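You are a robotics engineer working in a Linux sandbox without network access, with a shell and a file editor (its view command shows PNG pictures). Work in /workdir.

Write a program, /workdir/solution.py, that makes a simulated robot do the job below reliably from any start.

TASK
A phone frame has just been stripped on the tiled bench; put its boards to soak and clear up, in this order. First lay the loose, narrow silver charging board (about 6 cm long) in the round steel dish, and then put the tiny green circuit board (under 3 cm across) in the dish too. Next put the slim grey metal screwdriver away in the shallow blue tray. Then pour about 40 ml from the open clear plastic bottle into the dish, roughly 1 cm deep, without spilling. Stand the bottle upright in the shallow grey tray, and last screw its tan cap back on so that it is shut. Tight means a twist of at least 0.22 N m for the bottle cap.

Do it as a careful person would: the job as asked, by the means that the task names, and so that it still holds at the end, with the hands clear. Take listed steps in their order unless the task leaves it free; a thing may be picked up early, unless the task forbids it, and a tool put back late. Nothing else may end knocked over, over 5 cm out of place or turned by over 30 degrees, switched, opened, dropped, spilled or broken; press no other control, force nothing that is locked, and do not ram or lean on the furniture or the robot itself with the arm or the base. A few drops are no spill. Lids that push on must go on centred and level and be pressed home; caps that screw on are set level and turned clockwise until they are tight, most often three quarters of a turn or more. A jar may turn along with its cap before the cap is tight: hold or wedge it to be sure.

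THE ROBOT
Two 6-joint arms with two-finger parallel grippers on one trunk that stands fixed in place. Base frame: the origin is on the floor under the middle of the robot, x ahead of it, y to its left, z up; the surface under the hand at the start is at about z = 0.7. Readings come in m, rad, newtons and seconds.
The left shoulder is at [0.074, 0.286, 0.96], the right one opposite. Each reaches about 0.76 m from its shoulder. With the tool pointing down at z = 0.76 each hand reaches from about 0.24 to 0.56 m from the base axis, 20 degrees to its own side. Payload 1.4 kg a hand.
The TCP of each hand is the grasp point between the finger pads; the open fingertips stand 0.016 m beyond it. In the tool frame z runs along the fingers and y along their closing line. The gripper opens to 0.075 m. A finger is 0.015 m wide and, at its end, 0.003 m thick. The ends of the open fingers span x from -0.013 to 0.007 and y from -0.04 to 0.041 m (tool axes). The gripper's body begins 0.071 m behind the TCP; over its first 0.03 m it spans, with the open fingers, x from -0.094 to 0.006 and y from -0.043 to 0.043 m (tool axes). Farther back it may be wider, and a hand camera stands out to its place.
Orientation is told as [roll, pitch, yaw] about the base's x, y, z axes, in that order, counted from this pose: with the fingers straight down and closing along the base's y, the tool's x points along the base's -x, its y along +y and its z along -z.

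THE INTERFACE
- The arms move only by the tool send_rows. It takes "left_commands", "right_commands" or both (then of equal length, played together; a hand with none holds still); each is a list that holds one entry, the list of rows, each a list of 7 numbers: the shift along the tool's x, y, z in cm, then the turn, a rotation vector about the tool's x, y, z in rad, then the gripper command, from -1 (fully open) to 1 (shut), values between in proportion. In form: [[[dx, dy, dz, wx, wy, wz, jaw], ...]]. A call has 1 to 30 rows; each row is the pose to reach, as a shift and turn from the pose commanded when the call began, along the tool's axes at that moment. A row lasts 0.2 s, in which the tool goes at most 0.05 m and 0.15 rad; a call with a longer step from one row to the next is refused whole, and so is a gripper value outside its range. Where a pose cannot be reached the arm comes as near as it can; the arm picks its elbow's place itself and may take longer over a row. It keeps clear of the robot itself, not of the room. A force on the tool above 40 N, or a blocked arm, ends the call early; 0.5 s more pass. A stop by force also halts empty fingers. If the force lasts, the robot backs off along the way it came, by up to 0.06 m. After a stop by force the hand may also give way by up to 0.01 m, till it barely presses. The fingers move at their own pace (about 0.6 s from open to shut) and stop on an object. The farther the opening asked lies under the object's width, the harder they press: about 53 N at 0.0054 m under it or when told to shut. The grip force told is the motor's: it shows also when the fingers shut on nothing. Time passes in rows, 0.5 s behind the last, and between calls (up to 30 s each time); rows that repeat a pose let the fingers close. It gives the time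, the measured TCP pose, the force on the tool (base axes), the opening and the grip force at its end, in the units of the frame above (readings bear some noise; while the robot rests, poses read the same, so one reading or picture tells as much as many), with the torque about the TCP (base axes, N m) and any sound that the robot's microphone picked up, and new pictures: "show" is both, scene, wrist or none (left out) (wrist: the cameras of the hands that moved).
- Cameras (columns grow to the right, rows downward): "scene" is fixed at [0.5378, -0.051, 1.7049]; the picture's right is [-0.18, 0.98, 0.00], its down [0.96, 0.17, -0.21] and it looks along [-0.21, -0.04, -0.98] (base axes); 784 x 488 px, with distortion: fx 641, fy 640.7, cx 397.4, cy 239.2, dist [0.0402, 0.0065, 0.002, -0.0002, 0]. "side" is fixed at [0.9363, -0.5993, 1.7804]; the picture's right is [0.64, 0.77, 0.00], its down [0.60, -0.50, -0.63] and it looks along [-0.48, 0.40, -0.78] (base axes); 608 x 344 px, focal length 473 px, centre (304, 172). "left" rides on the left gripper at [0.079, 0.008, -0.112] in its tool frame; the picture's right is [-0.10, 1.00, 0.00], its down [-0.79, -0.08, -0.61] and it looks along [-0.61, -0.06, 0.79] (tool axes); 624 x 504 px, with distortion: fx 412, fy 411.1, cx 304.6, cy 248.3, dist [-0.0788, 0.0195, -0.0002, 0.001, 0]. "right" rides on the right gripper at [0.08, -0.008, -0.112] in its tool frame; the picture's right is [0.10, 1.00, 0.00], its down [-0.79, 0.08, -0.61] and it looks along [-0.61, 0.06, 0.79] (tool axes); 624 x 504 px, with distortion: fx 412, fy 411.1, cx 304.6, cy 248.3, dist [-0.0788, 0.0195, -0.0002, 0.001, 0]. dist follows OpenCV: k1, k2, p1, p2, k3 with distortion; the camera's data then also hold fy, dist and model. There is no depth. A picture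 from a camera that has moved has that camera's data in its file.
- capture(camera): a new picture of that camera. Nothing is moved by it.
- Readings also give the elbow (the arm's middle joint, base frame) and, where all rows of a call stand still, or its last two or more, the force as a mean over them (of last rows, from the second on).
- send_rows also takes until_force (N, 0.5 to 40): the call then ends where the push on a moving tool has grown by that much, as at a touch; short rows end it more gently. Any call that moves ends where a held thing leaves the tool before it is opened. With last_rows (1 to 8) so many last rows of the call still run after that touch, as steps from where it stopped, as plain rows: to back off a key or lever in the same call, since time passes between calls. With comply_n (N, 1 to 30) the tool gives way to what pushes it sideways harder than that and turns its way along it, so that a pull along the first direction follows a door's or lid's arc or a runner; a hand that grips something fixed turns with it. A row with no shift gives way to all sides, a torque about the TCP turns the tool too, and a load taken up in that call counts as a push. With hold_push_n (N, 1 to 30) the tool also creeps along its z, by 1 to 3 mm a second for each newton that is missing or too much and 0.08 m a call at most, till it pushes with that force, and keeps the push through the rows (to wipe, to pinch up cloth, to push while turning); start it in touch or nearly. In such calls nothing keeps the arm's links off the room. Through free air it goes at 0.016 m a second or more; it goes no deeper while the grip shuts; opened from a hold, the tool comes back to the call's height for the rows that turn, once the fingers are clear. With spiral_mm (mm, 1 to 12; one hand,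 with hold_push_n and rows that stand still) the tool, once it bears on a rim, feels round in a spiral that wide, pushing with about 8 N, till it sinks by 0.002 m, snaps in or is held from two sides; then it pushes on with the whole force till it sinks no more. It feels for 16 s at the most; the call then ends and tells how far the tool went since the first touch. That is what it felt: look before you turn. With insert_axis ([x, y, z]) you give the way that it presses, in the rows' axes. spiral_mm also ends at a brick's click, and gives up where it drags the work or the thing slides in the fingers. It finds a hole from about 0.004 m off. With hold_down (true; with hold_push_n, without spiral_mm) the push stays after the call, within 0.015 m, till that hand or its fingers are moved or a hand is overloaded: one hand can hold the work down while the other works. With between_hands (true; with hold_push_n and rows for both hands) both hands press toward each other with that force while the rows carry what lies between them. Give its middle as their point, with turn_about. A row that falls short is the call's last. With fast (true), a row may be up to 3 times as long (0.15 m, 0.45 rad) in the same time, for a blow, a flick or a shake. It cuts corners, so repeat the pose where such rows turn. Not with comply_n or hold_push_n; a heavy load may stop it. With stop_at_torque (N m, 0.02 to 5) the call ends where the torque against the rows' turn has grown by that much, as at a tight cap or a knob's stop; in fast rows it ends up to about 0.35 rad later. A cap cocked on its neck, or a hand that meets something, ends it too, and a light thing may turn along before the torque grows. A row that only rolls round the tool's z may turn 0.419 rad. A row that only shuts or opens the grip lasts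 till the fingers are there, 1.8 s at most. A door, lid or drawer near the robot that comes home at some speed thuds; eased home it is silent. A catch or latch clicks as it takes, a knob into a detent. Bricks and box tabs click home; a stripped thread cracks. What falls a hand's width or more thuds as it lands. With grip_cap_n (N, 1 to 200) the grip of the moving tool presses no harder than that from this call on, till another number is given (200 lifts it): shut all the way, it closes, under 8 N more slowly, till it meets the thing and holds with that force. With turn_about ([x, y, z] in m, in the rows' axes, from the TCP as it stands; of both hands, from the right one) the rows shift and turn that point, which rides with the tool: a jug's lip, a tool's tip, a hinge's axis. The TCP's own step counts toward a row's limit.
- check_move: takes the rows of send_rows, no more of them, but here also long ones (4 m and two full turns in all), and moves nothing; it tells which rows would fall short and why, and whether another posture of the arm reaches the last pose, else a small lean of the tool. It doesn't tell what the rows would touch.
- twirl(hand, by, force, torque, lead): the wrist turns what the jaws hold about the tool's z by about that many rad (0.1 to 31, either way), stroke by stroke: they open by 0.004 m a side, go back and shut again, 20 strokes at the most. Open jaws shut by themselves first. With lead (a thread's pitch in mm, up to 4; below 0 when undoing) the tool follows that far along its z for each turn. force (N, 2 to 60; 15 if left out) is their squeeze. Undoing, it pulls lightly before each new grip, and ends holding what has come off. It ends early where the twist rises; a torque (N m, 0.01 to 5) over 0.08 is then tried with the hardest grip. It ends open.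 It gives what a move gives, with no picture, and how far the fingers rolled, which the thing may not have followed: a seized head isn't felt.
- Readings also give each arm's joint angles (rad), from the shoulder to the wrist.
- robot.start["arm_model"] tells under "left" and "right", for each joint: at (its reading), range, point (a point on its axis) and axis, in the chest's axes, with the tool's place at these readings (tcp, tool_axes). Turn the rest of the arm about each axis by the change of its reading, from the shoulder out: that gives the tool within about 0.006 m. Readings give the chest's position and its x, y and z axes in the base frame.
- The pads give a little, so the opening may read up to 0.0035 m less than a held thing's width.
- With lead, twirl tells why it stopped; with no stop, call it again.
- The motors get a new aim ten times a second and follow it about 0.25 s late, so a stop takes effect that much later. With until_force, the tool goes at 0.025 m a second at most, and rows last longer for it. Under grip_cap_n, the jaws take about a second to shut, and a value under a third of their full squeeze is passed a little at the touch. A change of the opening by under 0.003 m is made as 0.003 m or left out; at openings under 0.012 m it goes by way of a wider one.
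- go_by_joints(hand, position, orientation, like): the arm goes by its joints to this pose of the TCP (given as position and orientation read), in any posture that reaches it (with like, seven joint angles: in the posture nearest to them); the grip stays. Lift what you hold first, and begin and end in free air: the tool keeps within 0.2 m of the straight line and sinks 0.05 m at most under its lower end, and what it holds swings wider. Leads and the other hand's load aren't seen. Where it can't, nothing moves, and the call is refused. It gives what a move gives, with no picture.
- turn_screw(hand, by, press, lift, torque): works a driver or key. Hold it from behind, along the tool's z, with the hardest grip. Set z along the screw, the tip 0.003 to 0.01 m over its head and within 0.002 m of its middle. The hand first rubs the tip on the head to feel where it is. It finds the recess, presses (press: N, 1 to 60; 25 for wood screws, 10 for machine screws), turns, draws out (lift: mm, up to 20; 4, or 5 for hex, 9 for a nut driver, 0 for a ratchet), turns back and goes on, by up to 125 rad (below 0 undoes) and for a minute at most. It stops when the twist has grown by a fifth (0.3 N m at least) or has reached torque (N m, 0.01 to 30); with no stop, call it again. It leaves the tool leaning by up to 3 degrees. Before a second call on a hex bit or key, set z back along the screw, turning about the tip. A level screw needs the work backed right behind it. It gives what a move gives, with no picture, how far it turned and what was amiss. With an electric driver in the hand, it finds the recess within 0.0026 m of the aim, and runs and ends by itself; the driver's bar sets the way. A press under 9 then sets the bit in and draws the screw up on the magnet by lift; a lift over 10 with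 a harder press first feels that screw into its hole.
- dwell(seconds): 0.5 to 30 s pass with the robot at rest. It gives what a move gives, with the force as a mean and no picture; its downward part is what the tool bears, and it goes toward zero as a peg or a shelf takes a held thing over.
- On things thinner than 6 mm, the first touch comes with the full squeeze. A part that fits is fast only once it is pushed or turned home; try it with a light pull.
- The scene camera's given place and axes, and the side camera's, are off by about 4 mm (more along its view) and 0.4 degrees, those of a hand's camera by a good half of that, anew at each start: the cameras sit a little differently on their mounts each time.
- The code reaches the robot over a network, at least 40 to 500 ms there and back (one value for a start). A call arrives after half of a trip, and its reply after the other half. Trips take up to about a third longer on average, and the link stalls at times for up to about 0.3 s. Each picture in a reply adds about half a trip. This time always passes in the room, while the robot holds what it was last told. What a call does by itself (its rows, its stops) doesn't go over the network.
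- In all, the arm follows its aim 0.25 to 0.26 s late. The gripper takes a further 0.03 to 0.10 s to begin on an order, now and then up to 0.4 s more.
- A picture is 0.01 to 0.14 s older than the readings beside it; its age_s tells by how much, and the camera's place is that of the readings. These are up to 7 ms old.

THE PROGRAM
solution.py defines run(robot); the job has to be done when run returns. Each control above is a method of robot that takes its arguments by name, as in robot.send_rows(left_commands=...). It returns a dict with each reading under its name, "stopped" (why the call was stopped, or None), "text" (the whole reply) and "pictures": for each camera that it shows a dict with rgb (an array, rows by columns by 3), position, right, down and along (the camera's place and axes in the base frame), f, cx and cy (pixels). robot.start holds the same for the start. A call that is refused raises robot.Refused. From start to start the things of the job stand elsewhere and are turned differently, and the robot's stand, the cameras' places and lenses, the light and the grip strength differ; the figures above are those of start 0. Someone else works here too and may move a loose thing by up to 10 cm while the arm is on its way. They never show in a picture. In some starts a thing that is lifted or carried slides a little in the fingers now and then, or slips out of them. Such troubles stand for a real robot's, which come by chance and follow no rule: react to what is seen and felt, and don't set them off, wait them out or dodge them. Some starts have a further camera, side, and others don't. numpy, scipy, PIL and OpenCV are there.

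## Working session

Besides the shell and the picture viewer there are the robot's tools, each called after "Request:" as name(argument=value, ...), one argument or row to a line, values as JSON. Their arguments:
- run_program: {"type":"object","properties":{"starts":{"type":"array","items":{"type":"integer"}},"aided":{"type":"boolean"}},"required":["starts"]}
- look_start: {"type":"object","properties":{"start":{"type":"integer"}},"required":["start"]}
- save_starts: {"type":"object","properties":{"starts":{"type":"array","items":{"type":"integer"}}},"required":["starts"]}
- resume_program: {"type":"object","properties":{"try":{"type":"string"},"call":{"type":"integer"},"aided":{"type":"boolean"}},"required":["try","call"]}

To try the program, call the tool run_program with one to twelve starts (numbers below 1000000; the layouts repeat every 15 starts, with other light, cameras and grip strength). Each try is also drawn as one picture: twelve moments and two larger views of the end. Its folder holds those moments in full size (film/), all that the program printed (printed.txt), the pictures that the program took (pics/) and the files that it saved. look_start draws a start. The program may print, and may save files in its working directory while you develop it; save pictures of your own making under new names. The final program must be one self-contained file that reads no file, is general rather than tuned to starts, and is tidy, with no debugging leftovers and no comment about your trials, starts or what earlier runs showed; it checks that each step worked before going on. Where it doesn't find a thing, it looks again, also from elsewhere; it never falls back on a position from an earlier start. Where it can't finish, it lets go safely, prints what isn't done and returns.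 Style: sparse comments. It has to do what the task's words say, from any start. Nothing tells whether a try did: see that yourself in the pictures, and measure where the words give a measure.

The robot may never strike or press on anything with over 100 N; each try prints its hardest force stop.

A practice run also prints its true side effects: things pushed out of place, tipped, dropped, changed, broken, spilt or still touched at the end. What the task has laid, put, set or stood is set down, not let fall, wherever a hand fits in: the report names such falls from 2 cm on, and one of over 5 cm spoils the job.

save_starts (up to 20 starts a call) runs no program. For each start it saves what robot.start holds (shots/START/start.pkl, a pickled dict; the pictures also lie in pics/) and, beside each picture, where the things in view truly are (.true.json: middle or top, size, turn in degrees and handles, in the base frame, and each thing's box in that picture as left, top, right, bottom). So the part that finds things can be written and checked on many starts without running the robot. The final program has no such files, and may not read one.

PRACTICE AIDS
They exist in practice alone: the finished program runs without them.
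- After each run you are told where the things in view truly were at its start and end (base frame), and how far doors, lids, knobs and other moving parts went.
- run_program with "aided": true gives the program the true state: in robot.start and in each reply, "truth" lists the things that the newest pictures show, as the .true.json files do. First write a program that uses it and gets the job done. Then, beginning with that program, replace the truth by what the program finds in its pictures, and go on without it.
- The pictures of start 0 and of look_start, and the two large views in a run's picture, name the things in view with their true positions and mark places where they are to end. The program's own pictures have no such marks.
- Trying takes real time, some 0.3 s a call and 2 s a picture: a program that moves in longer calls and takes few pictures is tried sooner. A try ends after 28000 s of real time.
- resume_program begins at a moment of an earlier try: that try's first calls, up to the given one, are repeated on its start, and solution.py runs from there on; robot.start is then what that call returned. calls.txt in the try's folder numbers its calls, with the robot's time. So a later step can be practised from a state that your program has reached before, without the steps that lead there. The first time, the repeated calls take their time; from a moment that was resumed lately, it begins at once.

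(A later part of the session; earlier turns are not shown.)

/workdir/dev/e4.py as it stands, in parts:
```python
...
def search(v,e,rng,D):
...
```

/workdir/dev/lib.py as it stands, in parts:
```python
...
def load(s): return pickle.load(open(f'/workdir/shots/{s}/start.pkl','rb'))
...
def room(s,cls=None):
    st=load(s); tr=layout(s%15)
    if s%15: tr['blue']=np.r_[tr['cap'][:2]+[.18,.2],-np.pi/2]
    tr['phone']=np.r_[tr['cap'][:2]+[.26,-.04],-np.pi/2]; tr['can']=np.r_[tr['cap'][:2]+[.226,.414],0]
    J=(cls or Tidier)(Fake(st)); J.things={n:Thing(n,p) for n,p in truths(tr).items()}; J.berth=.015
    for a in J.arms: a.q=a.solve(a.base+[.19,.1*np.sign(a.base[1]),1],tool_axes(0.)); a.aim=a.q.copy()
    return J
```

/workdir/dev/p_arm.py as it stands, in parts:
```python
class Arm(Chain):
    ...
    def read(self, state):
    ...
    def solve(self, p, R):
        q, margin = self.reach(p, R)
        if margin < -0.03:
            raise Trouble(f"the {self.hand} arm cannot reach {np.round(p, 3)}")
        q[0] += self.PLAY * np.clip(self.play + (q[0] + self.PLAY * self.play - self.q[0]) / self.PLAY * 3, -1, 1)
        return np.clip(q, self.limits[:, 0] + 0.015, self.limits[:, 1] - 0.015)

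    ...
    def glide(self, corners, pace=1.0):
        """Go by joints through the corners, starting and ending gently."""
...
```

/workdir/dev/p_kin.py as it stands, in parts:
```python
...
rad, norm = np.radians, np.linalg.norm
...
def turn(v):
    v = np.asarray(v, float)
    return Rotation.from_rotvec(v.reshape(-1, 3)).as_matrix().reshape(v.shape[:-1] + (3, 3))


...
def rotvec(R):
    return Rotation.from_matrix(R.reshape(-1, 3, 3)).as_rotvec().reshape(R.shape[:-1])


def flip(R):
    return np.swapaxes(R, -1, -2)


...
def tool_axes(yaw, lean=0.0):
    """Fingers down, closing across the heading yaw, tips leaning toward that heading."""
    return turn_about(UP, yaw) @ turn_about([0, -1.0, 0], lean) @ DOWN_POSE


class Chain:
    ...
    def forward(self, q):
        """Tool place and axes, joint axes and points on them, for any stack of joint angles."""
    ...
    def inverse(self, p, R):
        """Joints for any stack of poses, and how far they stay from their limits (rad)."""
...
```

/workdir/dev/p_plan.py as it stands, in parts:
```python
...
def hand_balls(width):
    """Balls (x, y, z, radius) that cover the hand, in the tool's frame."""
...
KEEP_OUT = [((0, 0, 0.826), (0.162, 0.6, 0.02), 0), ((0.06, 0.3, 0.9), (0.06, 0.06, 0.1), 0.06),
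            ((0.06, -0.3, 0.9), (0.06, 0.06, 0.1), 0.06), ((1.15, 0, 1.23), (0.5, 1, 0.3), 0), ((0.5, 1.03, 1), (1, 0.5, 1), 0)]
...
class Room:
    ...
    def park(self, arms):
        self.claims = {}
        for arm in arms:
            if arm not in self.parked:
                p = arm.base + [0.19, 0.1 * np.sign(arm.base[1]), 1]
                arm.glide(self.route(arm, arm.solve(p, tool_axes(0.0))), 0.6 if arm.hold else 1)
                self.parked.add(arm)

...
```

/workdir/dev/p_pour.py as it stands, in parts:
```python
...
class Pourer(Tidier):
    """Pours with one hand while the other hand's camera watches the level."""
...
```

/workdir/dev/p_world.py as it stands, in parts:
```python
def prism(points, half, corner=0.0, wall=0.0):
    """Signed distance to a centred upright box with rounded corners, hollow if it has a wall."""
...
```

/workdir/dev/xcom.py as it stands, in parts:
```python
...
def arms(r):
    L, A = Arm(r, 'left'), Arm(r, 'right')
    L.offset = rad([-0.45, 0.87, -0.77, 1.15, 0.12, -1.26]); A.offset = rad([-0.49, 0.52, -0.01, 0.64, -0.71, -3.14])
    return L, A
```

```bash
cd /workdir/dev; cat ../runs/020*/notes.txt | cut -c1-400; python3 -c "
import pickle
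L=pickle.load(open('/workdir/runs/020_start2/calls.pkl','rb')); print(L[-1][2]['text'])"; ls ../runs/020*/film
```

```text
[40 116s] calib [-0.   0.1 -0.9  6.1  0.7 -0.1] [-0.3 -0.8 -0.3 -0.4 -0.7  3.1] err [-5.3 -0.1] 
[44 128s] look right charger err [-4.4  2.9] -0.0
[48 138s] picked charger w 0.015 lean 0.0
[50 143s] look right dish err [-6.4  0.6] 
[57 155s] put True [('charger', [0.44, -0.004, 0.706], 0, -131.0), ('chip', [0.31, 0.193, 0.701], 0, 140.0), ('screwdriver', [0.35, 0.237, 0.704], 0, -20.0), ('dish', [0.441, -0.006, 0.716], 0, 129.0)]
[61 166s] look left chip err [-4.  -4.1] 1.0
[69 181s] picked chip w 0.022 lean -0.0
[71 187s] look left dish err [-6.6 -3.5] 
[81 202s] put True [('charger', [0.44, -0.004, 0.706], 0, -131.0), ('chip', [0.44, -0.003, 0.708], 0, 72.0), ('screwdriver', [0.35, 0.237, 0.704], 0, -20.0), ('dish', [0.441, -0.006, 0.716], 0, 129.0)]
[85 213s] look left screwdriver err [-11.5   2.3] -0.0
[87 216s] look left screwdriver err [-4.9  0.1] 174.0
[95 232s] picked screwdriver w 0.0073 lean -0.0
[97 236s] look left blue tray err [-5.1 -0.1] -0.0
[107 252s] put True [('charger', [0.44, -0.004, 0.706], 0, -131.0), ('chip', [0.44, -0.003, 0.708], 0, 72.0), ('screwdriver', [0.519, 0.188, 0.706], 18, -71.0), ('blue tray', [0.52, 0.19, 0.712], 0, -90.0)]
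[115 267s] bottle err [-6.7 -1.9] 
[117 269s] bottle err [-6.7 -1.4] 
[122 275s] bottle err [-6.6 -1.3] 
[130 288s] took 0.0693 [('bottle', [0.58, -0.183, 0.783], 2, 163.0)]
[131 296s] send_rows None ["left hand out of reach, approached as far as the arm can: row 24 (row 24: the arm would meet the robot's body; short by 0.007 m and 0.017 rad)"]
t: 295.5
left_position: [0.3119, -0.0434, 0.8393]
left_orientation: [-0.658, -0.513, 0.883]
left_contact_force: [-1.4, 3.3, 2.6]
left_moment: [0.08, 0.04, -0.03]
left_grip_width: 0.0602
left_grasp_force: 0.0
left_joint angles: [1.089, 0.356, 0.0, 2.185, 0.063, 2.21, 1.611]
left_elbow: [0.1118, 0.201, 1.2079]
left hand out of reach, approached as far as the arm can: row 24 (row 24: the arm would meet the robot's body; short by 0.007 m and 0.017 rad)
right_position: [0.5831, -0.1818, 0.7957]
right_orientation: [-0.089, -1.001, 0.326]
right_contact_force: [4.2, 0.1, -3.8]
right_moment: [-0.02, -0.04, -0.01]
right_grip_width: 0.0693
right_grasp_force: 57.1
right_joint angles: [0.229, 0.731, 0.0, 1.96, -0.555, 1.578, -0.052]
right_elbow: [0.251, -0.2551, 1.156]
left joints allow a turn about the tool's z of: [0.0, -0.349]
chest position: [-0.0002, -0.0001, 0.9599]
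chest axes: [[1.0, 0.0, 0.0], [0.0, 1.0, 0.0], [0.0, 0.0, 1.0]]
00_0s.png
01_22s.png
02_41s.png
03_72s.png
04_95s.png
05_121s.png
06_135s.png
07_160s.png
08_189s.png
09_220s.png
10_257s.png
11_296s.png
```

View /workdir/runs/020_start2/film.png

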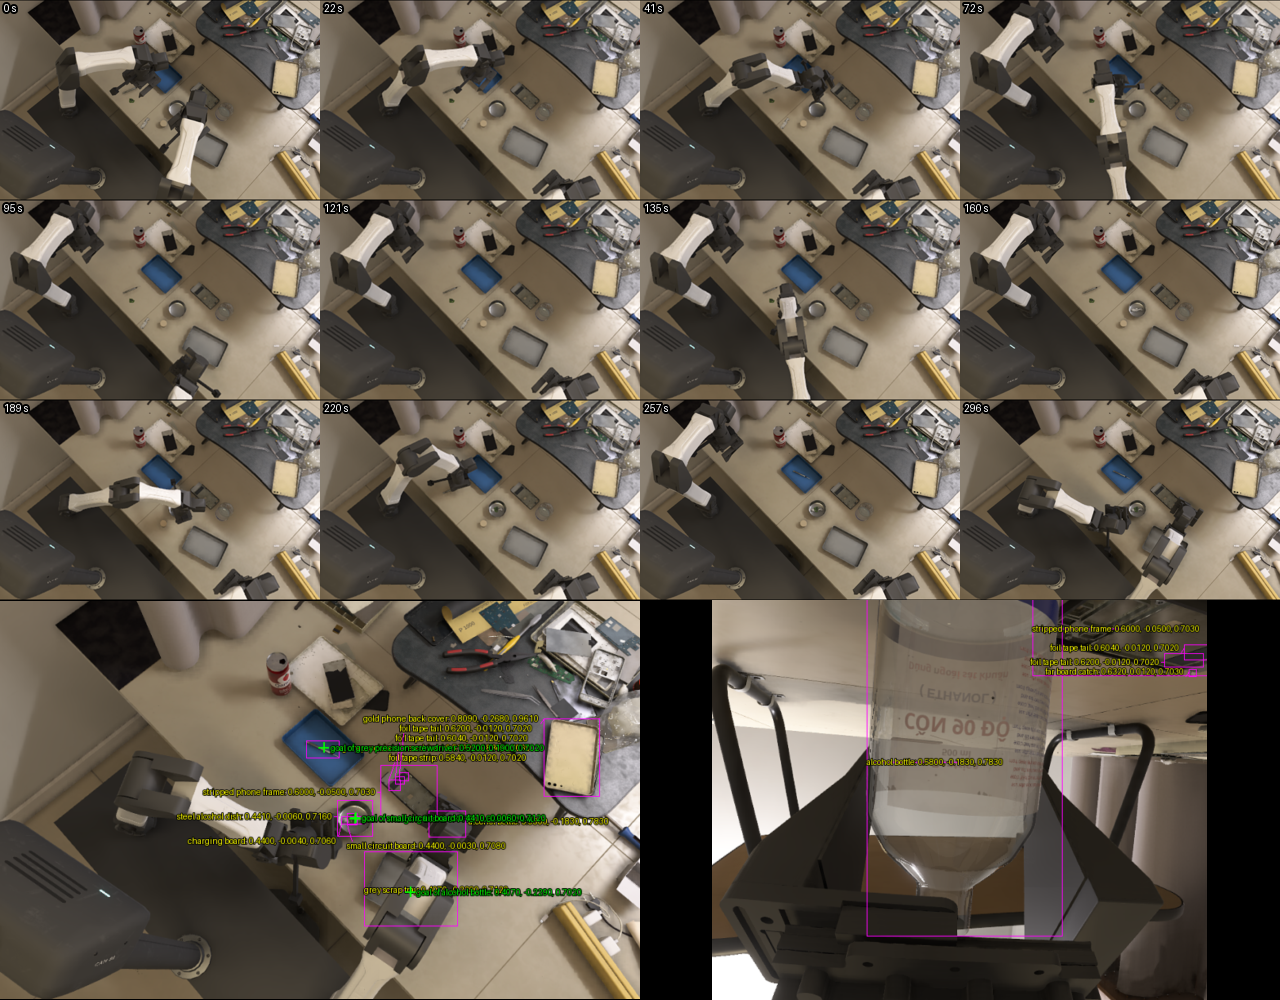

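```bash
cd /workdir/dev; cat > t17.py <<'E'
from lib import *
L=pickle.load(open('/workdir/runs/020_start2/calls.pkl','rb')); J=room(2,Pourer); a=J.arms[0]; a.read(L[-1][2])
p,R,A,P=a.forward(a.q); print(P); b=hand_balls(.06); c=p+b[:,:3]@R.T
for ctr,half,cor in KEEP_OUT[:3]:
    g=prism(c-ctr,half,cor)-b[:,3]; k=g.argmin(); print(ctr,g[k],b[k],c[k])
rows=np.array(L[-1][1]['left_commands'][0]); a.read(L[-2][2]); p0,R0=a.forward(a.q)[:2]
for i in (20,22,23,24,len(rows)-1):
    r=rows[i]; p=p0+R0@r[:3]/100; R=R0@turn(r[3:6]); c=p+b[:,:3]@R.T; g=prism(c-KEEP_OUT[0][0],*KEEP_OUT[0][1:])-b[:,3]; k=g.argmin(); print(i,p,g[k],b[k],c[k],a.inverse(p,R), a.forward(a.inverse(p,R)[0])[3][3])
E
python3 t17.py
```

```text
[[ 0.0599  0.2999  0.919 ]
 [ 0.0691  0.2822  0.9599]
 [ 0.1117  0.2007  1.2074]
 [ 0.1989  0.0343  1.0391]
 [ 0.2322 -0.0293  0.9958]
 [ 0.2419 -0.0024  0.9512]]
(0, 0, 0.826) 0.013683128124058263 [ 0.079  0.    -0.112  0.027] [ 0.1875 -0.0869  0.8777]
(0.06, 0.3, 0.9) 0.21465029401793936 [-0.044  0.    -0.23   0.04 ] [0.1707 0.0063 1.0195]
(0.06, -0.3, 0.9) 0.1613362985067185 [ 0.079  0.    -0.112  0.027] [ 0.1875 -0.0869  0.8777]Traceback (most recent call last):
  File "/workdir/dev/t17.py", line 6, in <module>
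    rows=np.array(L[-1][1]['left_commands'][0]); a.read(L[-2][2]); p0,R0=a.forward(a.q)[:2]
                                                 ~~~~~~^^^^^^^^^^
  File "all", line 150, in read
  File "all", line 158, in value
KeyError: 'left_orientation'
```

```bash
cd /workdir/dev; cat > y3.py <<'E'
def main(r):
    import re
    J = Pourer(r); J.park(J.arms); a = J.arms[0]; rng = np.random.default_rng(1); out = []
    a.glide([a.solve(np.array([.36, .15, .95]), tool_axes(0.))]); p0, R0 = a.forward(a.aim)[:2]
    while len(out) < 400:
        q = rng.uniform(a.limits[:, 0] + .05, a.limits[:, 1] - .05); p, R = a.forward(q)[:2]
        if not (.72 < p[2] < 1.1 and .12 < p[0] < .42 and -.2 < p[1] < .45 and R[2, 2] < -.2) or norm(a.inverse(p, R)[0] - q) > .01: continue
        qs = a.aim + (q - a.aim) * (np.linspace(0, 1, 31)[1:, None] ** .6); P, M = a.forward(qs)[:2]
        rows = [[*map(float, R0.T @ (p - p0) * 100), *map(float, rotvec(R0.T @ R)), -1.] for p, R in zip(P, M)]
        try: t = r._r.check_move(left_commands=[rows])['text']
        except Exception as e: t = 'REF ' + str(e)
        out.append((qs, t))
    pickle.dump(out, open('chk.pkl', 'wb'))
E
./mk.sh p_kin.py p_arm.py p_view.py p_world.py p_plan.py p_eyes.py p_job.py p_pour.py xrun.py y3.py
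```

```text
(no output)
```

Request:
run_program(
  starts=[2],
)

```text
start 2: the program ran to its end; ended at 145 s after 403 calls; force stops 0; side effects: none; picture: runs/021_start2/film.png
truly, at the start (base frame, m): charging board middle [0.277, 0.058, 0.702], turned -78.0 degrees; dish top [0.441, -0.006, 0.704], turned 129.0 degrees; small circuit board middle [0.31, 0.193, 0.701], turned 140.0 degrees; steel alcohol dish middle [0.441, -0.006, 0.716], turned 129.0 degrees; grey precision screwdriver middle [0.35, 0.237, 0.704], turned -20.0 degrees; board tray top [0.52, 0.19, 0.702], turned -90.0 degrees; alcohol bottle middle [0.586, -0.181, 0.778], turned 163.0 degrees; scrap tray top [0.407, -0.229, 0.702], turned -73.0 degrees; bottle cap middle [0.34, -0.01, 0.711], turned -90.0 degrees; grey scrap tray middle [0.407, -0.229, 0.712], turned -73.0 degrees; blue board tray middle [0.52, 0.19, 0.712], turned -90.0 degrees; foil tape strip middle [0.584, -0.012, 0.702], turned -90.0 degrees; empty red can middle [0.566, 0.404, 0.768], turned -132.0 degrees; foil tape tail middle [0.604, -0.012, 0.702], turned to -0.2 degrees (shut 0.0, open 100.0); stripped phone frame middle [0.6, -0.05, 0.703], turned -90.0 degrees; foil tape tail middle [0.62, -0.012, 0.702], turned to 0.2 degrees (shut 0.0, open 100.0)
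truly, at the end (base frame, m): charging board middle [0.277, 0.058, 0.702], turned -78.0 degrees; dish top [0.441, -0.006, 0.704], turned 129.0 degrees; small circuit board middle [0.31, 0.193, 0.701], turned 140.0 degrees; steel alcohol dish middle [0.441, -0.006, 0.716], turned 129.0 degrees; grey precision screwdriver middle [0.35, 0.237, 0.704], turned -20.0 degrees; board tray top [0.52, 0.19, 0.702], turned -90.0 degrees; alcohol bottle middle [0.586, -0.181, 0.778], turned 163.0 degrees; scrap tray top [0.407, -0.229, 0.702], turned -73.0 degrees; bottle cap middle [0.34, -0.01, 0.711], turned -90.0 degrees; blue board tray middle [0.52, 0.19, 0.712], turned -90.0 degrees; empty red can middle [0.566, 0.404, 0.768], turned -132.0 degrees; foil tape strip middle [0.584, -0.012, 0.702], turned -90.0 degrees; grey scrap tray middle [0.407, -0.229, 0.712], turned -73.0 degrees; foil tape tail middle [0.604, -0.012, 0.702], turned to -0.2 degrees (shut 0.0, open 100.0); foil tape tail middle [0.62, -0.012, 0.702], turned to 0.2 degrees (shut 0.0, open 100.0); stripped phone frame middle [0.6, -0.05, 0.703], turned -90.0 degrees
truly, parts that move: foil tape tail turns from 0 (shut) to 100 (open) degrees: -0.2 at the start, -0.2 to -0.2 on the way, -0.2 at the end; foil tape tail turns from 0 (shut) to 100 (open) degrees: 0.2 at the start, 0.2 to 0.2 on the way, 0.2 at the end
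```

```bash
cd /workdir/dev; cat > t18.py <<'E'
from lib import *
import re,collections
O=pickle.load(open('/workdir/runs/021_start2/chk.pkl','rb')); a=room(2,Pourer).arms[0]
print(collections.Counter(re.sub(r'[-\d.]+','#',t)[:110] for q,t in O).most_common(6)); print([t for q,t in O if 'meet' in t][0])
E
python3 t18.py
```

```text
[('every row is in reach', 248), ("left hand would fall short: row #, #, #, #, #, #, #, #, #, #, # (row #: the arm would meet the robot's body; s", 12), ("left hand would fall short: row #, #, #, #, #, #, #, #, #, #, #, #, # (row #: the arm would meet the robot's b", 9), ("left hand would fall short: row #, # (row #: the arm would meet the robot's body; short by # m and # rad; no c", 9), ("left hand would fall short: row #, #, #, #, #, #, #, #, #, #, #, #, #, # (row #: the arm would meet the robot'", 8), ('left hand would fall short: row #, #, #, #, #, #, #, #, #, #, #, #, #, #, #, # (row #: the arm would meet the ', 8)]
left hand would fall short: row 23, 24, 25, 26, 27, 28, 29, 30 (row 23: the arm would meet the robot's body; short by 0.007 m and 0.035 rad; no clear posture reaches the last pose from here)
```

```bash
cd /workdir/dev; cat > t18.py <<'E'
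from lib import *
import re,collections
O=pickle.load(open('/workdir/runs/021_start2/chk.pkl','rb')); a=room(2,Pourer).arms[0]; b=hand_balls(.075)
def gaps(q):
    p,R,A,P=a.forward(q); c=p[:,None]+b[:,:3]@flip(R)
    return np.array([prism(c-ctr,half,cor)-b[:,3] for ctr,half,cor in KEEP_OUT[:2]]),c,P
bad=[];ok=[]
for qs,t in O:
    m=re.search(r'short: row (\d+)',t); k=int(m[1])-1 if m else 30
    g,c,P=gaps(qs)
    if k: ok.append(g[:,:k].min())
    if m:
        gi=g[:,k]; i,j=np.unravel_index(gi.argmin(),gi.shape); bad.append((gi.min(),i,j,c[k,j],qs[k],P[k,3],re.search(r'\(row \d+: ([^;]*)',t)[1][-12:],c[k,0]))
print(np.sort(ok)[:30].round(3)); print(np.sort([x[0] for x in bad]).round(3)[::4])
for x in sorted(bad,key=lambda x:-x[0])[:28]: print(round(x[0],3),x[1],b[x[2]],x[3].round(2),'cam',x[7].round(2),x[4].round(1),x[5].round(2))
E
python3 t18.py
```

```text
[-0.06  -0.055 -0.043 -0.04  -0.034 -0.034 -0.03  -0.024 -0.022 -0.021 -0.021 -0.019 -0.014 -0.013 -0.012 -0.011 -0.01  -0.01  -0.01  -0.009 -0.009 -0.009 -0.008 -0.008
 -0.007 -0.007 -0.007 -0.007 -0.006 -0.006]
[-0.058 -0.036 -0.026 -0.02  -0.018 -0.016 -0.014 -0.013 -0.012 -0.01  -0.009 -0.008 -0.007 -0.007 -0.007 -0.006 -0.005 -0.004 -0.004 -0.004 -0.003 -0.002 -0.002 -0.001
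 -0.001 -0.     0.001  0.002  0.003  0.003  0.004  0.006  0.007  0.008  0.009  0.011  0.012  0.015]
0.107 0 [-0.083  0.045 -0.083  0.017] [0.25 0.03 0.93] cam [0.29 0.01 1.1 ] [ 1.2  0.4  1.9  1.2  2.8 -1.7] [ 0.2  -0.01  1.08]
0.048 1 [-0.083 -0.045 -0.083  0.017] [0.15 0.21 0.98] cam [0.28 0.12 1.04] [ 1.1  0.1  2.3  1.3  2.4 -1.8] [0.17 0.08 1.08]
0.017 0 [-0.0425 -0.0475 -0.048   0.01  ] [0.18 0.1  0.87] cam [0.24 0.2  0.96] [ 1.2 -0.2  2.7 -0.   2.  -1.2] [0.12 0.15 1.05]
0.015 0 [-0.044  0.    -0.13   0.04 ] [0.2  0.02 0.89] cam [0.23 0.06 1.  ] [ 1.2  0.7  2.   0.9  2.9 -1. ] [ 0.17 -0.02  0.97]
0.014 0 [-0.0035 -0.039   0.0145  0.0015] [0.16 0.17 0.86] cam [0.12 0.22 1.01] [ 1.4 -0.   2.4  1.   2.1 -0.2] [0.11 0.07 1.09]
0.013 0 [ 0.005  -0.039   0.0145  0.0015] [ 0.16 -0.16  0.86] cam [ 0.16 -0.02  0.91] [1.3 0.4 1.9 0.2 1.6 0. ] [ 0.16 -0.03  1.09]
0.013 0 [ 0.005  -0.039   0.0145  0.0015] [0.16 0.07 0.86] cam [0.19 0.2  0.93] [ 0.9 -0.2  2.5  0.4  1.3 -0.6] [0.17 0.15 1.11]
0.012 0 [ 0.005  -0.039   0.0145  0.0015] [0.14 0.28 0.86] cam [0.17 0.4  0.95] [-0.1  0.   2.4  1.1  1.3 -1.1] [0.28 0.32 1.07]
0.011 0 [-0.044  0.    -0.23   0.04 ] [0.2  0.1  0.88] cam [0.36 0.09 0.83] [ 1.   0.8  2.5 -1.1  1.6 -1.7] [0.19 0.11 0.89]
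0.011 0 [ 0.005  -0.039   0.0145  0.0015] [0.13 0.19 0.86] cam [0.18 0.28 0.97] [ 0.9 -0.5  2.6  0.8  1.5 -0.9] [0.13 0.2  1.12]
0.011 1 [ 0.079  0.    -0.112  0.027] [0.11 0.24 1.03] cam [0.11 0.24 1.03] [ 1.5 -0.2  2.4  1.2  1.7 -0.3] [0.07 0.09 1.12]
0.011 0 [ 0.0045 -0.0395  0.005   0.002 ] [0.17 0.19 0.86] cam [0.1  0.19 0.98] [1.3 0.3 2.2 1.2 2.3 0.3] [0.15 0.02 1.04]
0.01 0 [-0.083 -0.045 -0.083  0.017] [0.18 0.22 0.87] cam [0.26 0.32 0.97] [ 0.5  0.4  2.4  1.   2.  -1. ] [0.29 0.17 1.  ]
0.01 1 [-0.005  0.045 -0.083  0.017] [0.1  0.38 0.99] cam [0.11 0.3  1.05] [-1.3 -0.4  2.5  1.3  1.   0.1] [0.1  0.45 1.14]
0.009 0 [-0.083 -0.045 -0.083  0.017] [0.19 0.08 0.83] cam [0.29 0.19 0.9 ] [ 0.8  0.9  1.8  1.3  1.6 -0.9] [0.31 0.02 0.93]
0.009 0 [-0.083 -0.045 -0.083  0.017] [0.19 0.02 0.83] cam [0.35 0.01 0.78] [ 1.   0.8  1.9  0.6  1.  -2. ] [ 0.27 -0.    0.97]
0.008 0 [ 0.079  0.    -0.112  0.027] [0.14 0.08 0.88] cam [0.14 0.08 0.88] [ 1.   0.1  2.6 -0.6  0.9  0.2] [0.17 0.13 1.04]
0.008 1 [ 0.079  0.    -0.112  0.027] [0.07 0.33 1.04] cam [0.07 0.33 1.04] [-1.5 -0.7  2.3  1.2  0.7 -0.4] [0.07 0.39 1.21]
0.008 0 [-0.0035  0.039   0.0145  0.0015] [0.16 0.4  0.86] cam [0.23 0.41 0.99] [-1.   0.4  2.1  1.2  1.4  0.7] [0.23 0.57 1.04]
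0.008 0 [-0.0035 -0.039   0.0145  0.0015] [0.13 0.02 0.86] cam [0.12 0.08 1.  ] [1.1 0.4 1.8 1.1 1.5 0.5] [ 0.24 -0.01  1.09]
0.008 1 [ 0.079  0.    -0.112  0.027] [0.08 0.21 1.02] cam [0.08 0.21 1.02] [1.3 0.1 2.3 1.2 1.8 0.1] [0.13 0.06 1.09]
0.008 0 [-0.0035  0.0475 -0.048   0.01  ] [0.18 0.14 0.84] cam [0.13 0.05 0.89] [ 0.9 -0.   2.6  0.3  1.9  1.6] [0.18 0.15 1.05]
0.007 0 [-0.0242  0.0415 -0.016   0.004 ] [0.17 0.41 0.85] cam [0.26 0.38 0.96] [-0.9  0.5  2.1  1.1  1.4  0.9] [0.26 0.55 1.01]
0.007 0 [ 0.0045 -0.0395  0.005   0.002 ] [ 0.17 -0.11  0.85] cam [0.19 0.03 0.89] [ 1.3  0.2  2.2 -0.2  1.7 -0.4] [0.13 0.03 1.06]
0.007 0 [-0.023  -0.0475 -0.048   0.01  ] [ 0.18 -0.01  0.85] cam [0.21 0.11 0.86] [ 1.1  0.2  2.4 -0.1  1.6 -0.5] [0.17 0.08 1.03]
0.007 0 [ 0.079  0.    -0.112  0.027] [0.19 0.12 0.86] cam [0.19 0.12 0.86] [ 0.6 -0.2  2.8  0.   2.1  1.4] [0.17 0.23 1.03]
0.007 0 [-0.083 -0.045 -0.083  0.017] [0.18 0.19 0.86] cam [0.18 0.27 1.01] [ 0.7  0.3  2.4  1.1  2.2 -0.3] [0.25 0.12 1.01]
0.006 1 [ 0.079  0.    -0.112  0.027] [0.09 0.28 1.03] cam [0.09 0.28 1.03] [ 1.6 -1.   2.4  1.1  2.4  0.2] [0.06 0.27 1.21]
```

```bash
cd /workdir/dev; ls -la; cat mk.sh; wc -l p_*.py xrun.py y2.py lib.py
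```

```text
total 127888
drwxr-xr-x 3 agent agent     4096 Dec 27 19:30 .
drwxr-xr-x 8 agent agent     4096 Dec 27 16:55 ..
-rw-r--r-- 1 agent agent        0 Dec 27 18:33 A.txt
-rw-r--r-- 1 agent agent      699 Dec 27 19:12 B.txt
-rw-r--r-- 1 agent agent      942 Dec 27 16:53 base.py
-rw-r--r-- 1 agent agent   241389 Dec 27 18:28 cal.pkl
-rw-r--r-- 1 agent agent    23753 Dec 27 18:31 calib.pkl
-rw-r--r-- 1 agent agent     1014 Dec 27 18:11 ds.py
-rw-r--r-- 1 agent agent      463 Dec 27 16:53 e1.py
-rw-r--r-- 1 agent agent      936 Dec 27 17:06 e10.py
-rw-r--r-- 1 agent agent     1033 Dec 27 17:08 e11.py
-rw-r--r-- 1 agent agent      376 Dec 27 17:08 e12.py
-rw-r--r-- 1 agent agent     1391 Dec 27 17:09 e13.py
-rw-r--r-- 1 agent agent      956 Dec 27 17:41 e14.py
-rw-r--r-- 1 agent agent      437 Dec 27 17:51 e15.py
-rw-r--r-- 1 agent agent     1072 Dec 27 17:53 e16.py
-rw-r--r-- 1 agent agent      514 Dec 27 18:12 e17.py
-rw-r--r-- 1 agent agent      512 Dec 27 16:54 e2.py
-rw-r--r-- 1 agent agent     1682 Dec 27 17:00 e3.py
-rw-r--r-- 1 agent agent     5944 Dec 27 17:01 e4.py
-rw-r--r-- 1 agent agent     2393 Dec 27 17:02 e5.py
-rw-r--r-- 1 agent agent     2882 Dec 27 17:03 e6.py
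-rw-r--r-- 1 agent agent      814 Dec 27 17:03 e7.py
-rw-r--r-- 1 agent agent     1272 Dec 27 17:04 e8.py
-rw-r--r-- 1 agent agent      651 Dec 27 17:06 e9.py
-rw-r--r-- 1 agent agent     1454 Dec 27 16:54 kin.py
-rw-r--r-- 1 agent agent      607 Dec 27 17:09 lay.py
-rw-r--r-- 1 agent agent     2162 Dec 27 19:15 lib.py
-rwxr-xr-x 1 agent agent       55 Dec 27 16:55 mk.sh
-rw-r--r-- 1 agent agent     1014 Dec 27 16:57 mont.py
drwxr-xr-x 2 agent agent     4096 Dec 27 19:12 old
-rw-r--r-- 1 agent agent     6977 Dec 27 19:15 p_arm.py
-rw-r--r-- 1 agent agent     5296 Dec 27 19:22 p_eyes.py
-rw-r--r-- 1 agent agent     6603 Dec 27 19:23 p_job.py
-rw-r--r-- 1 agent agent     4346 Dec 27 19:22 p_kin.py
-rw-r--r-- 1 agent agent     6837 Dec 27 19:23 p_plan.py
-rw-r--r-- 1 agent agent     7005 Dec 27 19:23 p_pour.py
-rw-r--r-- 1 agent agent    14293 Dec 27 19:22 p_view.py
-rw-r--r-- 1 agent agent     6923 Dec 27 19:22 p_world.py
-rwxr-xr-x 1 agent agent      116 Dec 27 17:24 pr.sh
-rw-r--r-- 1 agent agent      724 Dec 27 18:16 t1.py
-rw-r--r-- 1 agent agent      883 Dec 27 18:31 t10.py
-rw-r--r-- 1 agent agent      484 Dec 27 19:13 t11.py
-rw-r--r-- 1 agent agent      607 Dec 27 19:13 t12.py
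-rw-r--r-- 1 agent agent      758 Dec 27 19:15 t13.py
-rw-r--r-- 1 agent agent      978 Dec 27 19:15 t14.py
-rw-r--r-- 1 agent agent     1445 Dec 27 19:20 t15.py
-rw-r--r-- 1 agent agent     1332 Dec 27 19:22 t16.py
-rw-r--r-- 1 agent agent      645 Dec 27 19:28 t17.py
-rw-r--r-- 1 agent agent      849 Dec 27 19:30 t18.py
-rw-r--r-- 1 agent agent      927 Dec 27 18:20 t2.py
-rw-r--r-- 1 agent agent     1988 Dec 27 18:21 t3.py
-rw-r--r-- 1 agent agent     2201 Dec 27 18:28 t4.py
-rw-r--r-- 1 agent agent     1660 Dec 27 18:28 t5.py
-rw-r--r-- 1 agent agent     1859 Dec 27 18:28 t6.py
-rw-r--r-- 1 agent agent     1556 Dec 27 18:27 t7.py
-rw-r--r-- 1 agent agent     2085 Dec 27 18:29 t8.py
-rw-r--r-- 1 agent agent      849 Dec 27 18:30 t9.py
-rw-r--r-- 1 agent agent     4821 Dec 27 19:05 train.py
-rw-r--r-- 1 agent agent  2043510 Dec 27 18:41 trainA.pkl
-rw-r--r-- 1 agent agent   626964 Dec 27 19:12 trainB.pkl
-rw-r--r-- 1 agent agent 63894399 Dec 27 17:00 views0.pkl
-rw-r--r-- 1 agent agent 63762352 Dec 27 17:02 views0f.pkl
-rw-r--r-- 1 agent agent      497 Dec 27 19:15 wlooks.py
-rw-r--r-- 1 agent agent     1234 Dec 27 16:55 x1.py
-rw-r--r-- 1 agent agent     1301 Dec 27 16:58 x2.py
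-rw-r--r-- 1 agent agent     1014 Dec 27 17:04 x3.py
-rw-r--r-- 1 agent agent     1378 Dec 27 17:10 x4.py
-rw-r--r-- 1 agent agent     4290 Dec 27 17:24 x5.py
-rw-r--r-- 1 agent agent     1763 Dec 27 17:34 x6.py
-rw-r--r-- 1 agent agent     1045 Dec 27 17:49 x7.py
-rw-r--r-- 1 agent agent     2832 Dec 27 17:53 x8.py
-rw-r--r-- 1 agent agent     1186 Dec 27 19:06 x9.py
-rw-r--r-- 1 agent agent     1278 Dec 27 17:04 xarm.py
-rw-r--r-- 1 agent agent      615 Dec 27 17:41 xcom.py
-rw-r--r-- 1 agent agent     2083 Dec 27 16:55 xlib.py
-rw-r--r-- 1 agent agent     1719 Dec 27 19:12 xlog.py
-rw-r--r-- 1 agent agent     3785 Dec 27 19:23 xrun.py
-rw-r--r-- 1 agent agent      516 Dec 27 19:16 y1.py
-rw-r--r-- 1 agent agent     2482 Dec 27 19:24 y2.py
-rw-r--r-- 1 agent agent      874 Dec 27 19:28 y3.py
#!/bin/bash
cd /workdir/dev; cat "$@" > ../solution.py
  133 p_arm.py
  113 p_eyes.py
  134 p_job.py
  123 p_kin.py
  121 p_plan.py
  126 p_pour.py
  256 p_view.py
  130 p_world.py
   60 xrun.py
   32 y2.py
   42 lib.py
 1270 total
```

```bash
cd /workdir/dev; cat p_kin.py p_arm.py
```

```text
"""Put two phone boards to soak, clear the screwdriver away, pour, and cap the bottle."""
import functools
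import itertools

import cv2
import numpy as np
from scipy.ndimage import map_coordinates
from scipy.spatial import KDTree
from scipy.spatial.transform import Rotation

HANDS = ("left", "right")
JOINTS = [0, 1, 3, 4, 5, 6]
BENCH = 0.70
UP = np.array([0.0, 0.0, 1.0])
DOWN_POSE = np.diag([-1.0, 1.0, -1.0])
FULL_OPENING = 0.075
rad, norm = np.radians, np.linalg.norm


class Trouble(Exception):
    pass


class Stopped(Trouble):
    pass


def turn(v):
    v = np.asarray(v, float)
    return Rotation.from_rotvec(v.reshape(-1, 3)).as_matrix().reshape(v.shape[:-1] + (3, 3))


def turn_about(axis, angle):
    return turn(np.multiply.outer(np.asarray(angle, float), axis))


def rotvec(R):
    return Rotation.from_matrix(R.reshape(-1, 3, 3)).as_rotvec().reshape(R.shape[:-1])


def flip(R):
    return np.swapaxes(R, -1, -2)


def grid(*axes):
    return [values.ravel() for values in np.meshgrid(*axes, indexing="ij")]


def heading(angle):
    return np.stack([np.cos(angle), np.sin(angle), 0 * angle], -1)


def wrap(angle):
    return (angle + np.pi) % (2 * np.pi) - np.pi


def nearest_rotation(M):
    u, _, v = np.linalg.svd(M)
    return u @ v


def bearing(v):
    return np.arctan2(v[..., 1], v[..., 0])


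def tool_axes(yaw, lean=0.0):
    """Fingers down, closing across the heading yaw, tips leaning toward that heading."""
    return turn_about(UP, yaw) @ turn_about([0, -1.0, 0], lean) @ DOWN_POSE


class Chain:
    """Forward and closed-form inverse kinematics of one arm."""

    def __init__(self, start, hand):
        model = start["arm_model"][hand]
        C, origin = np.array(start["chest axes"]).T, np.array(start["chest position"])
        self.zero = np.array(model["at"])[JOINTS]
        self.limits = np.array(model["range"])[JOINTS]
        self.axes = np.array(model["axis"])[JOINTS] @ C.T
        self.axes /= norm(self.axes, axis=1)[:, None]
        self.points = np.array(model["point"])[JOINTS] @ C.T + origin
        self.tcp = C @ model["tcp"] + origin
        self.frame = nearest_rotation(C @ np.array(model["tool_axes"]).T)
        self.level = np.array([0, 0, np.pi / 2, 0, np.pi / 2, 0])
        p, R, A, P = self.forward(self.level)
        self.base, self.level_frame = P[0] * [1, 1, 0], R
        self.signs = np.sign([A[0, 2], 1, 1, 1, A[4, 2], A[5, 0]])
        wrist = np.array([P[4, 0], P[5, 1], P[5, 2]])
        self.wrist = R.T @ (wrist - p)
        self.shoulder = complex(P[1, 0] - P[0, 0], P[1, 2])
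        self.upper, self.fore = (complex(*(P[i + 1] - P[i])[::2]) for i in (1, 2))
        self.link = wrist[0] - P[3, 0]

    def forward(self, q):
        """Tool place and axes, joint axes and points on them, for any stack of joint angles."""
        turns = np.moveaxis(turn(self.axes * (q - self.zero)[..., None]), -3, 0)
        R, t, A, P = np.eye(3) + 0 * turns[0], 0, [], []
        for axis, point, r in zip(self.axes, self.points, turns):
            A.append(R @ axis)
            P.append(R @ point + t)
            R = R @ r
            t = P[-1] - R @ point
        return R @ self.tcp + t, R @ self.frame, np.stack(A, -2), np.stack(P, -2)

    def slack(self, q):
        return np.minimum(q - self.limits[:, 0], self.limits[:, 1] - q).min(-1)

    def inverse(self, p, R):
        """Joints for any stack of poses, and how far they stay from their limits (rad)."""
        w = p + R @ self.wrist - self.base
        swing = bearing(w)
        M = turn_about(UP, -swing) @ R @ self.level_frame.T
        pitch = np.arctan2(-M[..., 2, 0], M[..., 0, 0])
        side = np.arcsin(np.clip(M[..., 1, 0], -1, 1))
        roll = np.arctan2(-M[..., 1, 2], M[..., 1, 1])
        d = np.hypot(w[..., 0], w[..., 1]) + 1j * w[..., 2] - self.link * np.exp(-1j * pitch) - self.shoulder
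        a, b = abs(self.upper), abs(self.fore)
        cos = (abs(d) ** 2 - a * a - b * b) / (2 * a * b)
        bend = np.arccos(np.clip(cos, -1, 1))
        q2 = wrap(np.angle(self.upper) - np.angle(d) + np.angle(a + b * np.exp(-1j * bend)))
        q3 = bend + np.angle(self.fore) - np.angle(self.upper)
        q = np.stack([swing, q2, q3, wrap(pitch - q2 - q3), side, roll], -1) * self.signs + self.level
        return q, np.minimum(self.slack(q), np.where(cos < 1, bend - 0.3, 0.7 - cos))


class Arm(Chain):
    """An arm whose true joints differ from their readings, and whose joints stick."""

    WEIGHTS = np.triu(np.ones((6, 5)), -1) * [1.5, 1.0, 0.45, 0.4, 0.7] * 9.8
    STIFFNESS = np.array([80.0, 80, 80, 10, 10, 10])
    PLAY = rad(0.18)
    # Joint offsets, sag under load, twist of the camera's mount, shift of the base.
    USUAL_FAULTS = np.r_[np.zeros(6), rad([0, 0, 0.1, 0.65, 0.65, 0]), np.zeros(6)]
    FAULT_SPREAD = np.r_[rad([0.5, 0.8, 1, 3, 1.5, 2.5, 0.01, 0.04, 0.1, 0.3, 0.4, 0.2, 0.3, 0.3, 0.3]), [0.006] * 3]

    def __init__(self, robot, hand):
        super().__init__(robot.start, hand)
        self.robot, self.hand, self.faults = robot, hand, self.USUAL_FAULTS.copy()
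        self.offset, self.sag, self.twist, self.stray = np.split(self.faults, [6, 12, 15])
        self.push, self.play, self.jaw, self.q, self.hold = 0.0, 0.0, -1.0, None, None
        self.read(robot.start)
        self.aim = self.q.copy()
        (p, R, A, P), picture = self.forward(self.q), robot.start["pictures"][hand]
        self.home = np.cross(A, p - P).T
        self.eye = R.T @ (picture["position"] - p)
        self.lens = nearest_rotation(R.T @ np.column_stack([picture["right"], picture["down"], picture["along"]]))

    def read(self, state):
        self.state = state
        R = Rotation.from_euler("xyz", self.value("orientation")).as_matrix() @ DOWN_POSE
        q, fine = self.value("joint angles")[JOINTS], self.inverse(self.value("position"), R)[0]
        q = (q + fine) / 2 if abs(fine - q).max() < 0.006 else q
        if self.q is not None:
            self.play = float(np.clip(self.play + (q[0] - self.q[0]) / self.PLAY, -1, 1))
        self.q = q

    def value(self, name):
        return np.array(self.state[f"{self.hand}_{name}"])

    @property
    def width(self):
        return float(self.value("grip_width"))

    def load(self, q):
        """Rough gravity torque on each joint."""
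        p, R, A, P = self.forward(q)
        hand = (p + R @ [-0.03, 0, -0.09])[..., None, :]
        centres = np.concatenate([(P[..., 1:4, :] + P[..., 2:5, :]) / 2, P[..., 5:, :], hand], -2)
        return (A * np.cross(UP, self.WEIGHTS @ centres - self.WEIGHTS.sum(1)[:, None] * P)).sum(-1)

    def error(self, q, play=0.0):
        return self.offset + self.sag * self.load(q) - np.eye(6)[0] * self.PLAY * play

    @property
    def shift(self):
        """Readings are nearly right about position at the first pose, whatever the offsets."""
        return self.stray - self.home @ self.offset

    def pose(self, q=None):
        p, R = self.forward(self.q + self.error(self.q, self.play) if q is None else q + self.error(q))[:2]
        return p + self.shift, R

    def reach(self, p, R):
        """The readings at which the tool truly has these poses, and the room left to the limits."""
        true, margin = self.inverse(p - self.shift, R)
        q = true - self.error(true - self.offset)
        return q, np.minimum(margin, self.slack(q))

    def solve(self, p, R):
        q, margin = self.reach(p, R)
        if margin < -0.03:
            raise Trouble(f"the {self.hand} arm cannot reach {np.round(p, 3)}")
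        q[0] += self.PLAY * np.clip(self.play + (q[0] + self.PLAY * self.play - self.q[0]) / self.PLAY * 3, -1, 1)
        return np.clip(q, self.limits[:, 0] + 0.015, self.limits[:, 1] - 0.015)

    def friction(self, q):
        return rad([0.2, 0.14, 0.2, 0.28, 0.24, 0.26] + abs(self.load(q)) * [0, 0.055, 0.03, 0.03, 0, 0])

    def spring(self, q, push):
        """How far past q the soft joints are commanded to press down with this force."""
        p, _, A, P = self.forward(q)
        return np.cross(A, p - P) @ UP * -push / self.STIFFNESS

    def send(self, rows, **options):
        self.read(self.robot.send_rows(**{self.hand + "_commands": [rows]}, **options))
        stop = self.state["stopped"] or "out of reach" in self.state["text"] and "out of reach"
        if stop:
            self.aim, self.push = self.q.copy(), 0.0
            raise Stopped(f"the {self.hand} arm was stopped: {stop}")

    def follow(self, path, push=0.0, **options):
        """Run through joint positions, commanding each joint ahead by its friction."""
        touch = push or self.push
        pushes = np.minimum(np.arange(1, len(path) + 1) / min(len(path), 4), 1) * (push - self.push) + self.push
        for first in range(0, len(path), 28):
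            begin, last, rows, band = self.q, self.q.copy(), [], self.friction(self.q)
            lead = np.clip(self.aim - self.q - self.spring(self.q, self.push), -band, band)
            p0, R0 = self.forward(self.aim)[:2]
            for q, self.push in zip(path[first:first + 28], pushes[first:]):
                moves = abs(q - last) > rad(0.06)
                lead = np.where(moves, np.sign(q - last) * self.friction(q), lead)
                last = np.where(moves, q, last)
                aim = np.clip(q + lead + self.spring(q, self.push), self.limits[:, 0] + 0.005, self.limits[:, 1] - 0.005)
                p, R = self.forward(aim)[:2]
                rows.append([*map(float, R0.T @ (p - p0) * 100), *map(float, rotvec(R0.T @ R)), self.jaw])
            self.send(rows + rows[-1:], **options)
            band, travel = self.friction(self.q), self.q - begin
            slid = (abs(travel) > rad(0.25)) & (travel * lead > 0)
            self.aim = aim if touch or self.hold else self.q + np.where(slid, lead, np.clip(aim - self.q, -band, band))

    def glide(self, corners, pace=1.0):
        """Go by joints through the corners, starting and ending gently."""
        fine = np.vstack([np.linspace(a, b, 20) for a, b in zip([self.q, *corners], corners)])
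        p, R = self.forward(fine)[:2]
        steps = np.maximum(norm(np.diff(p, axis=0), axis=1) / 0.035, norm(rotvec(R[1:] @ flip(R[:-1])), axis=1) / 0.115)
        way = np.r_[0, np.cumsum(steps + 1e-9)] / pace
        speeds = np.minimum(np.arange(1, way[-1] + 4), np.arange(1, way[-1] + 4)[::-1]).clip(0, 3)
        self.follow(np.column_stack([np.interp(speeds.cumsum() / speeds.sum() * way[-1], way, joint) for joint in fine.T]))

    def line(self, p, R, step=0.02, swing=0.1, about=np.zeros(3), **options):
        p0, R0 = self.pose()
        w, a, b = rotvec(R @ R0.T), p0 + R0 @ about, p + R @ about
        n = int(max(norm(p - p0) / step, norm(w) / swing)) + 1
        frames = [(f, turn(w * f) @ R0) for f in np.arange(1, n + 1) / n]
        self.follow([self.solve(a + (b - a) * f - M @ about, M) for f, M in frames], **options)

    def settle(self, p, R, tolerance=0.001, tries=4):
        for _ in range(tries):
            here, frame = self.pose()
            if norm(here - p) < tolerance and norm(rotvec(frame @ R.T)) < tolerance * 8:
                break
            self.line(p, R)

    def grip(self, width, rows=3, **options):
        self.jaw = float(np.clip(1 - 2 * width / FULL_OPENING, -1, 1))
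        self.send([[0, 0, 0, 0, 0, 0, self.jaw]] * rows, **options)
```

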